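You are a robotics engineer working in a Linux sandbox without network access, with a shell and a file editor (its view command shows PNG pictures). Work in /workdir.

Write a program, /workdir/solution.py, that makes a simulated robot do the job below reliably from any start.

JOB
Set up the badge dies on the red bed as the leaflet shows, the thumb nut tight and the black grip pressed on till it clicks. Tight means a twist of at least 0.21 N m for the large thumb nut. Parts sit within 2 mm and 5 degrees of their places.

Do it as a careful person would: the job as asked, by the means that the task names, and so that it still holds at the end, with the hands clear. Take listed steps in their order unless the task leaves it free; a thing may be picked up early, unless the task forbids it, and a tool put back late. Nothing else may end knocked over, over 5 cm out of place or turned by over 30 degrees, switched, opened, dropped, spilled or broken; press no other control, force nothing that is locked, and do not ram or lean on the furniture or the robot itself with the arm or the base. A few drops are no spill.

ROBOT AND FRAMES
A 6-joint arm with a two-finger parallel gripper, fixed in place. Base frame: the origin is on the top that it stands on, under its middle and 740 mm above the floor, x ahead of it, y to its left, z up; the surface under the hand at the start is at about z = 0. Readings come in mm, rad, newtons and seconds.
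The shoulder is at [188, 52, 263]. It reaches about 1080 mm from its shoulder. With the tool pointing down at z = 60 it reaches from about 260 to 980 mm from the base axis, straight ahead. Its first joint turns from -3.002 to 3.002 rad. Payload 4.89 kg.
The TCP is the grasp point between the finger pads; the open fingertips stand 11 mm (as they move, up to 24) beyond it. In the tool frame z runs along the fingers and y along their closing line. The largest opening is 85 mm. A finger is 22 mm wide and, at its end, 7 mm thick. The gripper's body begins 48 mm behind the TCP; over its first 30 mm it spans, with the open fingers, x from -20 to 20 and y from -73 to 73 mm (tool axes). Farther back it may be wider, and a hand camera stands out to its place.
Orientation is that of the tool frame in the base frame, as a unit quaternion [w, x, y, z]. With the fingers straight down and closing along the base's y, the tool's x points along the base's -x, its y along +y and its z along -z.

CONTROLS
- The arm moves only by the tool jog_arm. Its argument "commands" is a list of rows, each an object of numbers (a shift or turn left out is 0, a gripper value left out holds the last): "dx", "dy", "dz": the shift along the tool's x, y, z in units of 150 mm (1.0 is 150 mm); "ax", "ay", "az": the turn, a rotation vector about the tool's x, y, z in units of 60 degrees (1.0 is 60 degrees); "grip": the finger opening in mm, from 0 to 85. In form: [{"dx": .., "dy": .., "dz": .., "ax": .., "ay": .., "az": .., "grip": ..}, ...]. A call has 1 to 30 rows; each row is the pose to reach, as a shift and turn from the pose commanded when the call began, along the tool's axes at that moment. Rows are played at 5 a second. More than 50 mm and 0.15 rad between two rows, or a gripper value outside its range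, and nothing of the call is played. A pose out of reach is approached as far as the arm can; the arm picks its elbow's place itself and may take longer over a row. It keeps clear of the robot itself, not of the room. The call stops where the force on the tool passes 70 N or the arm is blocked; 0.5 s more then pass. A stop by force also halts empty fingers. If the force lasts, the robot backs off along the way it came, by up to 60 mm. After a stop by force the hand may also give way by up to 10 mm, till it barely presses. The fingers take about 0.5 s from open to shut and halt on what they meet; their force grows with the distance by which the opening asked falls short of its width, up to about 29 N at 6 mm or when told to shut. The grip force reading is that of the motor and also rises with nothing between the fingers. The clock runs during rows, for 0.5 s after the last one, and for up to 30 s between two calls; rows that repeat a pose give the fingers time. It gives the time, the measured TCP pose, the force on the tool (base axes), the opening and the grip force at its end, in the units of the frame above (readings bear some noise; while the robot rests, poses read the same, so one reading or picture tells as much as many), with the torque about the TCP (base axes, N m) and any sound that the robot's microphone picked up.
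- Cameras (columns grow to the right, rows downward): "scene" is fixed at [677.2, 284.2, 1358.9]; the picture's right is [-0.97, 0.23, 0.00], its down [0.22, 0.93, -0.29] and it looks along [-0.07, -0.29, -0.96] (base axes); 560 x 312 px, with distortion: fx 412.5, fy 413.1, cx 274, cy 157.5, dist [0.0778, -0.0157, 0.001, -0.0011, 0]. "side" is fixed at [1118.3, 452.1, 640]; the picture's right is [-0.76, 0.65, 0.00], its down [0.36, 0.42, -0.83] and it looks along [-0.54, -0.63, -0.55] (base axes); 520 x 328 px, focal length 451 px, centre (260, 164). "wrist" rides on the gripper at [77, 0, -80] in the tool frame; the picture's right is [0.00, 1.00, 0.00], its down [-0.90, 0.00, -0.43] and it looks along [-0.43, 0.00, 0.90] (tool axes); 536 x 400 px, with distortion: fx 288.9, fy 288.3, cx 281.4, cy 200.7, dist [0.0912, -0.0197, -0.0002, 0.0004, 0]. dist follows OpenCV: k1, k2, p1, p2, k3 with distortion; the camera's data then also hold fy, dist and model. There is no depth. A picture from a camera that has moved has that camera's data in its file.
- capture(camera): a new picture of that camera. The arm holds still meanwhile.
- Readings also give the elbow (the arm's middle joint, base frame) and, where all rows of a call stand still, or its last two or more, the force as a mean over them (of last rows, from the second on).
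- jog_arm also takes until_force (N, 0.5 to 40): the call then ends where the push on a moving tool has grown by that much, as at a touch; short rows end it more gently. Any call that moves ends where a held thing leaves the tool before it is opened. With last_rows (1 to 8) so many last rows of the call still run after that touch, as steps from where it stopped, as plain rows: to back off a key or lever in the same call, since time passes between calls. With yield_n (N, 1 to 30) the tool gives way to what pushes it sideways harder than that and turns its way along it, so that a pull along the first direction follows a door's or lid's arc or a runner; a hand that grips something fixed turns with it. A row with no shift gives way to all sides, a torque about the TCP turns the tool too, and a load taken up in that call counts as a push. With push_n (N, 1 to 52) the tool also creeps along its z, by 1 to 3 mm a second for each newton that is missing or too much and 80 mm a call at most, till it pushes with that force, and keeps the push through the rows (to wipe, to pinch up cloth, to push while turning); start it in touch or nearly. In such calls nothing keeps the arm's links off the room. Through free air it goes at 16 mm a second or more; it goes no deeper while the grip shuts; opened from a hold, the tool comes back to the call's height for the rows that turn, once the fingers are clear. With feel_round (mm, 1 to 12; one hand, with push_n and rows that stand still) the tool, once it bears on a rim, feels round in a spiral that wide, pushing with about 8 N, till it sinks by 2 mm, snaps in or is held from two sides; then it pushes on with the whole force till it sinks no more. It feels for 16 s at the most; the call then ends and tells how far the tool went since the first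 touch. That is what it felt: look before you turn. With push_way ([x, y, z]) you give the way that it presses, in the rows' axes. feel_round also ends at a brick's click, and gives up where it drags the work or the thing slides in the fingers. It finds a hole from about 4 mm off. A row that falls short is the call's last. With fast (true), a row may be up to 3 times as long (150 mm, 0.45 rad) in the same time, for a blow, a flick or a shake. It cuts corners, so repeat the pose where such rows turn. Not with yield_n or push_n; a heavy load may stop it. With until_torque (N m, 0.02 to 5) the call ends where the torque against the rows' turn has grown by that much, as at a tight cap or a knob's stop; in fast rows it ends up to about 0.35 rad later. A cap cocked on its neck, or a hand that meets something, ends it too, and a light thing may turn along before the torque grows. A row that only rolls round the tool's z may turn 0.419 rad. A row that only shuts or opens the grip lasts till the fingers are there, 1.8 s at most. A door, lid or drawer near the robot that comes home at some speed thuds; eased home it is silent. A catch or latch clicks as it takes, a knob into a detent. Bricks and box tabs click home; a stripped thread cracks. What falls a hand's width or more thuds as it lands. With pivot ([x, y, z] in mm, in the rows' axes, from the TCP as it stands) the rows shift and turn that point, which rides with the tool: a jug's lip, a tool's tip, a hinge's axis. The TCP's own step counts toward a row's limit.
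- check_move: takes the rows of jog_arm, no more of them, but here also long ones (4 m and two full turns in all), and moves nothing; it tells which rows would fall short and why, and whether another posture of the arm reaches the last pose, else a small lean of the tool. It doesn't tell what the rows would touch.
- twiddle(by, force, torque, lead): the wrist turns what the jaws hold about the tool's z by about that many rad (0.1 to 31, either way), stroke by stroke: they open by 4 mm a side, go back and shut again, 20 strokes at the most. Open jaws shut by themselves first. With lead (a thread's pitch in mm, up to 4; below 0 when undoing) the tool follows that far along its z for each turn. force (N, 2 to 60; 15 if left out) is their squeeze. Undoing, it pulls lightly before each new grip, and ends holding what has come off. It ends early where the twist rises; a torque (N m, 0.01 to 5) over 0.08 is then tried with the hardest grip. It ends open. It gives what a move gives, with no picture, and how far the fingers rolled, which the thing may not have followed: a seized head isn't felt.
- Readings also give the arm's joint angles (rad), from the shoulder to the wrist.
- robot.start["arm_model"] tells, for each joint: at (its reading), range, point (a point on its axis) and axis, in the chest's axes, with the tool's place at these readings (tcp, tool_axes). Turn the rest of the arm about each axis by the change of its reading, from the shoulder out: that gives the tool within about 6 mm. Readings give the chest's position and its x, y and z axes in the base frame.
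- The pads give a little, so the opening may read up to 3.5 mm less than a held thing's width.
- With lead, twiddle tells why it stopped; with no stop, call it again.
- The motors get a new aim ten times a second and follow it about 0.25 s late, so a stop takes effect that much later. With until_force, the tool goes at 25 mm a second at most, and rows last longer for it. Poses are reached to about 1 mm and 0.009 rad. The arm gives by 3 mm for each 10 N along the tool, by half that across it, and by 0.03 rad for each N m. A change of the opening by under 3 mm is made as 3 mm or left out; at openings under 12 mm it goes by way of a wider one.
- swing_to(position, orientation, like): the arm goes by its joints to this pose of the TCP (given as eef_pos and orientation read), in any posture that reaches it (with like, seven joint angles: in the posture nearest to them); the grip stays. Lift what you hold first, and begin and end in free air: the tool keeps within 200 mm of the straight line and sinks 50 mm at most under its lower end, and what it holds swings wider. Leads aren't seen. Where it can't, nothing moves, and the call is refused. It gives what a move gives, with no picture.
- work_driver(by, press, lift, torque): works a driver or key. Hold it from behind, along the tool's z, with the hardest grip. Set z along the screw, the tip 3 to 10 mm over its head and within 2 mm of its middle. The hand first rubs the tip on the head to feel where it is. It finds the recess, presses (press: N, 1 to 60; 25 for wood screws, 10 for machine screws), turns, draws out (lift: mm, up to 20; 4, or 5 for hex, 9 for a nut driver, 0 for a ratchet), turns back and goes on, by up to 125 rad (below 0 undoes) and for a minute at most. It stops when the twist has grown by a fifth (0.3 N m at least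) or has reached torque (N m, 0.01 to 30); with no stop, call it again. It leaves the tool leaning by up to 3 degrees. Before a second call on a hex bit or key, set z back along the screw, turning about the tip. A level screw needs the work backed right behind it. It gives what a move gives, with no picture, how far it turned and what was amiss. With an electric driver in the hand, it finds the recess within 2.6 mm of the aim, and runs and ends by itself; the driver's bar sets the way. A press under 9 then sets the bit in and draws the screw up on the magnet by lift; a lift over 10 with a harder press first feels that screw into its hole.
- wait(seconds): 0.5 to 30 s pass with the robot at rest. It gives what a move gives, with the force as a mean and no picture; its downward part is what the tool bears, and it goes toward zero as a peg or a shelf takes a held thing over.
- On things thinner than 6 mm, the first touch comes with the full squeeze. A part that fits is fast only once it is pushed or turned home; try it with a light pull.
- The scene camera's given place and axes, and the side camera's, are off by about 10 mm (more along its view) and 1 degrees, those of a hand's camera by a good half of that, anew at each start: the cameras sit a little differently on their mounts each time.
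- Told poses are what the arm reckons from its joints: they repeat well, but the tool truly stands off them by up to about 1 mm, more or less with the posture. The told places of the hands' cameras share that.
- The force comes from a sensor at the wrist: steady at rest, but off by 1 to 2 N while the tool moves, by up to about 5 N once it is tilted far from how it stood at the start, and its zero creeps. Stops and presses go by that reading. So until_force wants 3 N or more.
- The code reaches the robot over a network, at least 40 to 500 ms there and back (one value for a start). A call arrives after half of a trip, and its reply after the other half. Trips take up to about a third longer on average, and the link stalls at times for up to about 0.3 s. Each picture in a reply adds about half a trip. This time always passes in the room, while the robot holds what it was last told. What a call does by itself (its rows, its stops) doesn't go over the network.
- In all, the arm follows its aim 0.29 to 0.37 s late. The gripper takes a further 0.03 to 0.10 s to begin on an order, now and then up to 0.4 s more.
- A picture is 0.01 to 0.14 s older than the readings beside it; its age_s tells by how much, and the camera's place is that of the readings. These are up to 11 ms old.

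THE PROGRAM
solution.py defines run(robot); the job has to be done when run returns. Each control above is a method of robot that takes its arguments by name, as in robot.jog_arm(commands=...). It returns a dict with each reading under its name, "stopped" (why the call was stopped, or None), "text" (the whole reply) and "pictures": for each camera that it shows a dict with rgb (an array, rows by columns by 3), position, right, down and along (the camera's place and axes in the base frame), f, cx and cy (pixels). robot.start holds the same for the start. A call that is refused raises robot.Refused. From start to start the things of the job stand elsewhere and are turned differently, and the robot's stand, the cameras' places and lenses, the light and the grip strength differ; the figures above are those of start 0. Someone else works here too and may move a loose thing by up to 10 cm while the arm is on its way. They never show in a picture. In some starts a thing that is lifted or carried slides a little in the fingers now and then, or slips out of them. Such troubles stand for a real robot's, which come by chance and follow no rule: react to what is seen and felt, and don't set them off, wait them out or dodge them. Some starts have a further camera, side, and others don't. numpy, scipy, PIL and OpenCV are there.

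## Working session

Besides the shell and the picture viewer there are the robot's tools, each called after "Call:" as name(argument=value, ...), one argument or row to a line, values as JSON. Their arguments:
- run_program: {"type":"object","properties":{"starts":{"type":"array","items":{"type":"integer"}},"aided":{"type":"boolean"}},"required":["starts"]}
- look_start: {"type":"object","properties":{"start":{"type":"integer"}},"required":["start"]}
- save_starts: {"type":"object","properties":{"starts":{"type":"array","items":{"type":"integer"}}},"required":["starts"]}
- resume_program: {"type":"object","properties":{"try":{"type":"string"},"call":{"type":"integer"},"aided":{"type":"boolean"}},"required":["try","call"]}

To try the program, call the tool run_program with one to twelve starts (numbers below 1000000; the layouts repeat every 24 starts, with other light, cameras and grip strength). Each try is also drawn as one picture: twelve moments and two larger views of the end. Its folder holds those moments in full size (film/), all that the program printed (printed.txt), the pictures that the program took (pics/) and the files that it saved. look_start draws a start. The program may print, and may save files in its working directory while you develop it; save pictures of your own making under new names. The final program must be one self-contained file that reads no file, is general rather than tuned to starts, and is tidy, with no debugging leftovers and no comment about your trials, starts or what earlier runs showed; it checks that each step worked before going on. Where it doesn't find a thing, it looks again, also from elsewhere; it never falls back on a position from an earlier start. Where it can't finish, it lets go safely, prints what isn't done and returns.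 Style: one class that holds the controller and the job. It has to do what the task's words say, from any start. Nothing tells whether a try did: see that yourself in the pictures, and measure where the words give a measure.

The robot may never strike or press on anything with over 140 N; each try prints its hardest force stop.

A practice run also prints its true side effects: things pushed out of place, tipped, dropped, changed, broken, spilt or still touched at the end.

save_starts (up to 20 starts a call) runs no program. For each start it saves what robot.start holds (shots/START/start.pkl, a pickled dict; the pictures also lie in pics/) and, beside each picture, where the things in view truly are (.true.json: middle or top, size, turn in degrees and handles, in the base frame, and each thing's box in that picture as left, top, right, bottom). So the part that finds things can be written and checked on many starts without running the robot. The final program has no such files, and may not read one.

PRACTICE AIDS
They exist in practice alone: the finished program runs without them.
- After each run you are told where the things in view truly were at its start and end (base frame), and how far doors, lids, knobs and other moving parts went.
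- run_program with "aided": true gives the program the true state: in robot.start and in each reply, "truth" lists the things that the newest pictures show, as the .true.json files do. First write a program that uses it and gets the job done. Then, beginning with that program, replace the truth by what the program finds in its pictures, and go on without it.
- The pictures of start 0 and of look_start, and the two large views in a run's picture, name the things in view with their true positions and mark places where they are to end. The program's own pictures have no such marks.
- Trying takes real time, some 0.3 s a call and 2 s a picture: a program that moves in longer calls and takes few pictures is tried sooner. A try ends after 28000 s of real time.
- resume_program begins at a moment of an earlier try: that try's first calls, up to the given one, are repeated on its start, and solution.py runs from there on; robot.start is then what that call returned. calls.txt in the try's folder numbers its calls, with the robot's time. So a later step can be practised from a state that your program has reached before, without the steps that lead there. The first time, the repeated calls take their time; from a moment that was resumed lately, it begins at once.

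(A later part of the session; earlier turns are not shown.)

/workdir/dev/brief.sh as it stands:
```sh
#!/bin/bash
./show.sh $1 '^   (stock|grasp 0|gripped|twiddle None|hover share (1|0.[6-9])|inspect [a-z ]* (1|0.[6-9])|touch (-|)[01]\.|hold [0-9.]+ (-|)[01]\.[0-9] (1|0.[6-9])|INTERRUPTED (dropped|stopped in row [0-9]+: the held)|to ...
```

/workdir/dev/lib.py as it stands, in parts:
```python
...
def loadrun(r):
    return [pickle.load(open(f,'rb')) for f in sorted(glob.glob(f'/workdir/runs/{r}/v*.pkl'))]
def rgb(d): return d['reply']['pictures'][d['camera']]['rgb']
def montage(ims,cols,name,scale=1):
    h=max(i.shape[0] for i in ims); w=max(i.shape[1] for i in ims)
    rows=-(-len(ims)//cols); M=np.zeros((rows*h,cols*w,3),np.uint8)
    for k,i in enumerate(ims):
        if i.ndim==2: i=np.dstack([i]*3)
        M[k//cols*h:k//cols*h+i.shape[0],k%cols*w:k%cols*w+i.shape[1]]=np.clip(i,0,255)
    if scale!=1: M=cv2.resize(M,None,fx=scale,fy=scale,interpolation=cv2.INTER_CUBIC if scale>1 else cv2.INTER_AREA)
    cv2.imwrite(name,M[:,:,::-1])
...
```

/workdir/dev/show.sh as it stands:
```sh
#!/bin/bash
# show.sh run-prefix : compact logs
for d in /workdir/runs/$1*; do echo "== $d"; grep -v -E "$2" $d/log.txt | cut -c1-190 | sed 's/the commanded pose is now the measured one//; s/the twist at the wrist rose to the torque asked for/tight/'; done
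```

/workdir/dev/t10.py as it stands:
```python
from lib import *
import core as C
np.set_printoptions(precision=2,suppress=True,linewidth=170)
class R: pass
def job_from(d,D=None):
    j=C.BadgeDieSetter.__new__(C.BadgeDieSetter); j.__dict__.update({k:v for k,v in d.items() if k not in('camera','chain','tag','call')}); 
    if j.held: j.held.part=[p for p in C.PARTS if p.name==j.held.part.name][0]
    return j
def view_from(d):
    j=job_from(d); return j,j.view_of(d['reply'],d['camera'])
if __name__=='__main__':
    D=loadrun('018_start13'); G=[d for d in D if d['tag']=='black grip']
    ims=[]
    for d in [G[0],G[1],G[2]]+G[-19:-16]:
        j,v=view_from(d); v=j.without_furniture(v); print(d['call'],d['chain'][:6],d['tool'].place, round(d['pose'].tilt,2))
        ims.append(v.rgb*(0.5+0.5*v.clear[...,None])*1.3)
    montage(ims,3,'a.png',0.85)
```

```bash
cd /workdir/dev && ./brief.sh 020 '|fallen (spot|fit 0.[4-9])|ways|set down 0' | cut -c1-130
```

```text
== /workdir/runs/020_start0
plate
nylon collar
   DROP 5
   found [  -3.4 -503.3   44. ] 13 T[580, -173, 39] y169 t90
   rescue 0.6 0.62 36.0 [   5. -503.   56.]
   [119] jog_arm [] stopped in row 2: the held thing left the tool [5.6, -501.9, 81.3] 39.6
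   found [ -16.4 -500.3   36. ] 17 T[580, -173, 39] y169 t90
   rescue 0.8 -0.75 36.0 [  -7. -504.   47.]
   rescue grip 31.7 [-0.2  0.2  0.4]
   found [ 219.1 -368.6   88.8] 3 T[580, -173, 39] y169 t90
   rescue 0.0 0.0 36.0 [ 219. -369.  104.]
   rescue grip 32.4 [-0.1 -0.2  0.3]
   [160] jog_arm [] stopped in row 6: the held thing left the tool [219.0, -368.5, 129.3] 0.0
   found [ 219.3 -368.2   88.7] 2 T[580, -173, 39] y169 t90
   rescue 0.0 0.0 36.0 [ 219. -368.  104.]
   rescue grip 31.7 [0.4 0.1 0.5]
   found [ 409.7 -259.4   19.5] 12 T[580, -173, 39] y169 t90
   rescue 0.0 0.0 36.0 [ 410. -259.   35.]
   MET [ 0.5 -0.4 19.6] [0.1, 0.4, 3.0]
   found [ 409.7 -259.4   20. ] 18 T[580, -173, 39] y169 t90
   rescue 0.0 0.0 36.0 [ 410. -259.   35.]
   MET [ 0.8  0.  19.1] [0.4, 0.2, 3.1]
   found [ 409.7 -259.9   19. ] 15 T[580, -173, 39] y169 t90
   rescue 0.0 0.0 36.0 [ 410. -260.   34.]
   MET [ 0.4 -0.1 19.9] [0.8, 0.0, 2.6]
   found [ 409.7 -259.9   19. ] 14 T[580, -173, 39] y169 t90
   rescue 0.0 0.0 36.0 [ 410. -260.   34.]
   MET [ 0.3 -0.4 20.3] [0.3, 0.6, 2.0]
   found [ 409.7 -259.9   19. ] 17 T[580, -173, 39] y169 t90
   rescue 0.0 0.0 36.0 [ 410. -260.   34.]
   MET [ 0.6  0.  20.1] [0.2, 0.7, 2.3]
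   found [ 409.7 -259.9   19.5] 12 T[580, -173, 39] y169 t90
   rescue 0.0 0.0 36.0 [ 410. -260.   35.]
   MET [ 0.  -0.5 19.6] [0.3, 0.5, 2.9]
   found [ 409.7 -259.9   19.5] 17 T[580, -173, 39] y169 t90
   rescue 0.0 0.0 36.0 [ 410. -260.   35.]
   MET [ 0.1 -0.3 19.7] [0.4, 0.3, 2.1]
   found [ 410.2 -259.9   19. ] 12 T[580, -173, 39] y169 t90
   rescue 0.0 0.0 36.0 [ 410. -260.   34.]
   MET [ 0.2  0.1 20.2] [-0.5, 0.5, 2.4]
   found [ 410.2 -259.9   19. ] 15 T[580, -173, 39] y169 t90
   rescue 0.0 0.0 36.0 [ 410. -260.   34.]
   MET [ 0.3 -0.2 20.2] [0.4, 0.5, 2.3]
FAILED the nylon collar could not be fitted
calls 340 pictures 106 cpu 64 time 963.3
== /workdir/runs/020_start13
plate
nylon collar
   DROP 43
   found [586.6 -70.1  11.8] 86 T[587, -70, 11] y7 t90
   rescue 3.3 0.38 36.0 [586. -63.  29.]
   rescue grip 21.6 [0.1 0.5 0.2]
   found [580.  -23.9   6. ] 0 T[580, -24, 6] y89 t0
thumb nut
   DROP 11
   found [634.1 -43.6   8.1] 180 T[634, -43, 8] y51 t180
   rescue 2.5 -1.0 44.0 [639. -32.  24.]
   rescue grip 28.8 [-0.3  0.1  0.2]
   found [636.5  -9.9  15.6] 90 T[636, -10, 15] y-83 t90
   rescue 1.2 -0.88 44.0 [648.  -9.  26.]
   rescue grip 28.8 [ 0.  -0.4 -0.4]
   found [643.7 -11.4   8. ] 1 T[644, -11, 8] y-161 t0
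   twiddle tight 0.8
flat die
   grasp 7.5 tilt -0.15 opening 49.6
   DROP 49
   found [ 669.5 -230.8   14.7] 173 T[669, -229, 13] y143 t180
   rescue 1.5 -1.0 60.0 [ 659. -232.   23.]
   rescue grip 44.4 [-0.1  0.1 -0.4]
   found [ 783.9 -230.4   13.9] 175 T[669, -229, 13] y143 t180
   rescue -0.4 -1.0 60.0 [ 783. -220.   23.]
   rescue grip 44.4 [-0.5 -0.1  0.5]
   fallen fit -0.11 [ 776.4 -158.1   22. ] 96 T[776, -159, 20] y-157 t107
   fallen fit -0.02 [ 775.9 -157.1   20.5] 101 T[776, -159, 20] y-157 t107
   fallen fit -0.08 [ 776.4 -156.1   22. ] 90 T[776, -159, 20] y-157 t107
   [325] jog_arm [] stopped in row 20: the arm was blocked (hand on something outside) [60.8, -525.0, 157.1] 85.1
   SKIPPED stopped in row 20: the arm was blocked (hand on something outside);  [  70.75286918 -533.84607621   20.        ]
   fallen fit 0.02 [  43.8 -577.8   26. ] 60 T[776, -159, 20] y-157 t107
FAILED the flat die was not found
calls 366 pictures 114 cpu 43 time 877.8
== /workdir/runs/020_start3
plate
   [33] jog_arm [] stopped in row 5: the held thing left the tool [405.2, -374.8, 60.2] 0.0
   found [ 396.3 -380.6    6.9] 1 T[396, -381, 12] y-9 t0
nylon collar
   DROP 40
   found [ 540.5 -299.6   22. ] 1 T[540, -300, 22] y-54 t0
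   rescue 8.2 0.0 30.0 [ 541. -300.   43.]
   rescue grip 21.6 [ 0.3 -0.2 -0.1]
   found [ 519.3 -362.9    5.6] 1 T[519, -363, 6] y-53 t0
thumb nut
   DROP 13
   found [ 539.1 -315.8   15.4] 145 T[539, -316, 15] y-146 t145
   rescue 4.2 0.5 44.0 [ 540. -307.   31.]
   rescue grip 28.8 [0.  0.2 0.2]
   found [ 500.8 -363.8    7.9] 1 T[501, -364, 8] y73 t0
   twiddle tight 0.3
flat die
   DROP 12
   found [ 623.3 -173.8   13.9] 0 T[623, -174, 13] y-17 t0
   [232] jog_arm [] stopped in row 7: the held thing left the tool [615.6, -183.4, 81.6] 0.0
   found [ 613.4 -184.9   13.9] 0 T[613, -185, 13] y7 t0
cupped die
   [276] jog_arm [] stopped in row 18: the held thing left the tool [536.2, -172.2, 74.0] 0.0
   found [ 573.5 -196.    13.9] 0 T[573, -196, 13] y-49 t0
blue ring
   DROP 45
   found [ 608.8 -318.6   18.1] 29 T[609, -319, 18] y34 t29
   rescue 3.6 -0.5 62.0 [ 609. -313.   29.]
   rescue grip 46.8 [ 0.2 -0.3  0.6]
   found [ 713.2 -350.2    7.8] 0 T[713, -350, 8] y12 t0
green ring
   DROP 6
   found [ 495.4 -179.4    7.9] 0 T[495, -179, 8] y-80 t180
black grip
   found [ 321.7 -310.    13.4] 0 T[322, -310, 13] y124 t0
   found [ 321.8 -309.8   13.2] 0 T[322, -310, 13] y124 t0
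   found [ 321.8 -309.7   13.5] 1 T[322, -310, 13] y124 t0
   found [ 322.  -309.7   13.3] 1 T[322, -310, 13] y124 t0
   found [ 321.9 -310.    13.3] 1 T[322, -310, 13] y124 t0
   found [ 321.8 -309.7   13.5] 0 T[322, -310, 13] y124 t0
   found [ 321.7 -309.8   13.3] 1 T[322, -310, 13] y124 t0
FAILED the black grip could not be fitted
calls 805 pictures 303 cpu 96 time 1828.1
== /workdir/runs/020_start8
plate
   [30] jog_arm [] stopped in row 10: the held thing left the tool [489.4, -155.5, 80.4] 0.0
   found [ 461.2 -111.4    6.8] 1 T[461, -111, 12] y-172 t0
   grasp 20.8 tilt 0 opening 54.1
   MET [-0.1 -0.7  4.7] [0.3, 1.6, 2.2]
   grasp 20.5 tilt 0 opening 54.1
   MET [-0.1 -0.7  5.2] [-0.2, 1.2, 1.9]
   grasp 21.0 tilt 0 opening 54.1
   [69] jog_arm [] stopped in row 1: the force on the tool passed its limit at 106 N (the readings are from after the stop) [464.3
   INTERRUPTED the arm fell short
   grasp 26.6 tilt 0 opening 61.1
   MET [ 0.4 -0.6  9.1] [0.1, 0.3, 2.8]
   grasp 26.6 tilt 0 opening 61.1
   MET [ 0.5 -0.8  8.8] [0.4, 1.2, 1.7]
   grasp 26.6 tilt 0 opening 61.1
   MET [ 0.7 -1.9  8.8] [-1.2, 0.4, 2.1]
   grasp 26.6 tilt 0 opening 61.1
   MET [ 0.1 -1.5  8.8] [0.1, 0.7, 2.2]
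   grasp 26.6 tilt 0 opening 61.1
   MET [ 0.2 -0.6  8.8] [-0.2, 0.8, 2.3]
   grasp 26.6 tilt 0 opening 61.1
   MET [ 0.1 -1.1  9.2] [0.3, 1.1, 1.7]
   grasp 26.6 tilt 0 opening 61.1
   MET [ 0.6 -0.9  9.3] [-0.9, 0.8, 1.9]
   grasp 26.6 tilt 0 opening 61.1
   MET [ 0.5 -1.1  9. ] [0.3, 1.1, 1.9]
   grasp 26.6 tilt 0 opening 61.1
   MET [-0.1 -0.8  9.1] [0.1, 0.6, 2.4]
FAILED the plate could not be fitted
calls 138 pictures 42 cpu 28 time 297.0
```

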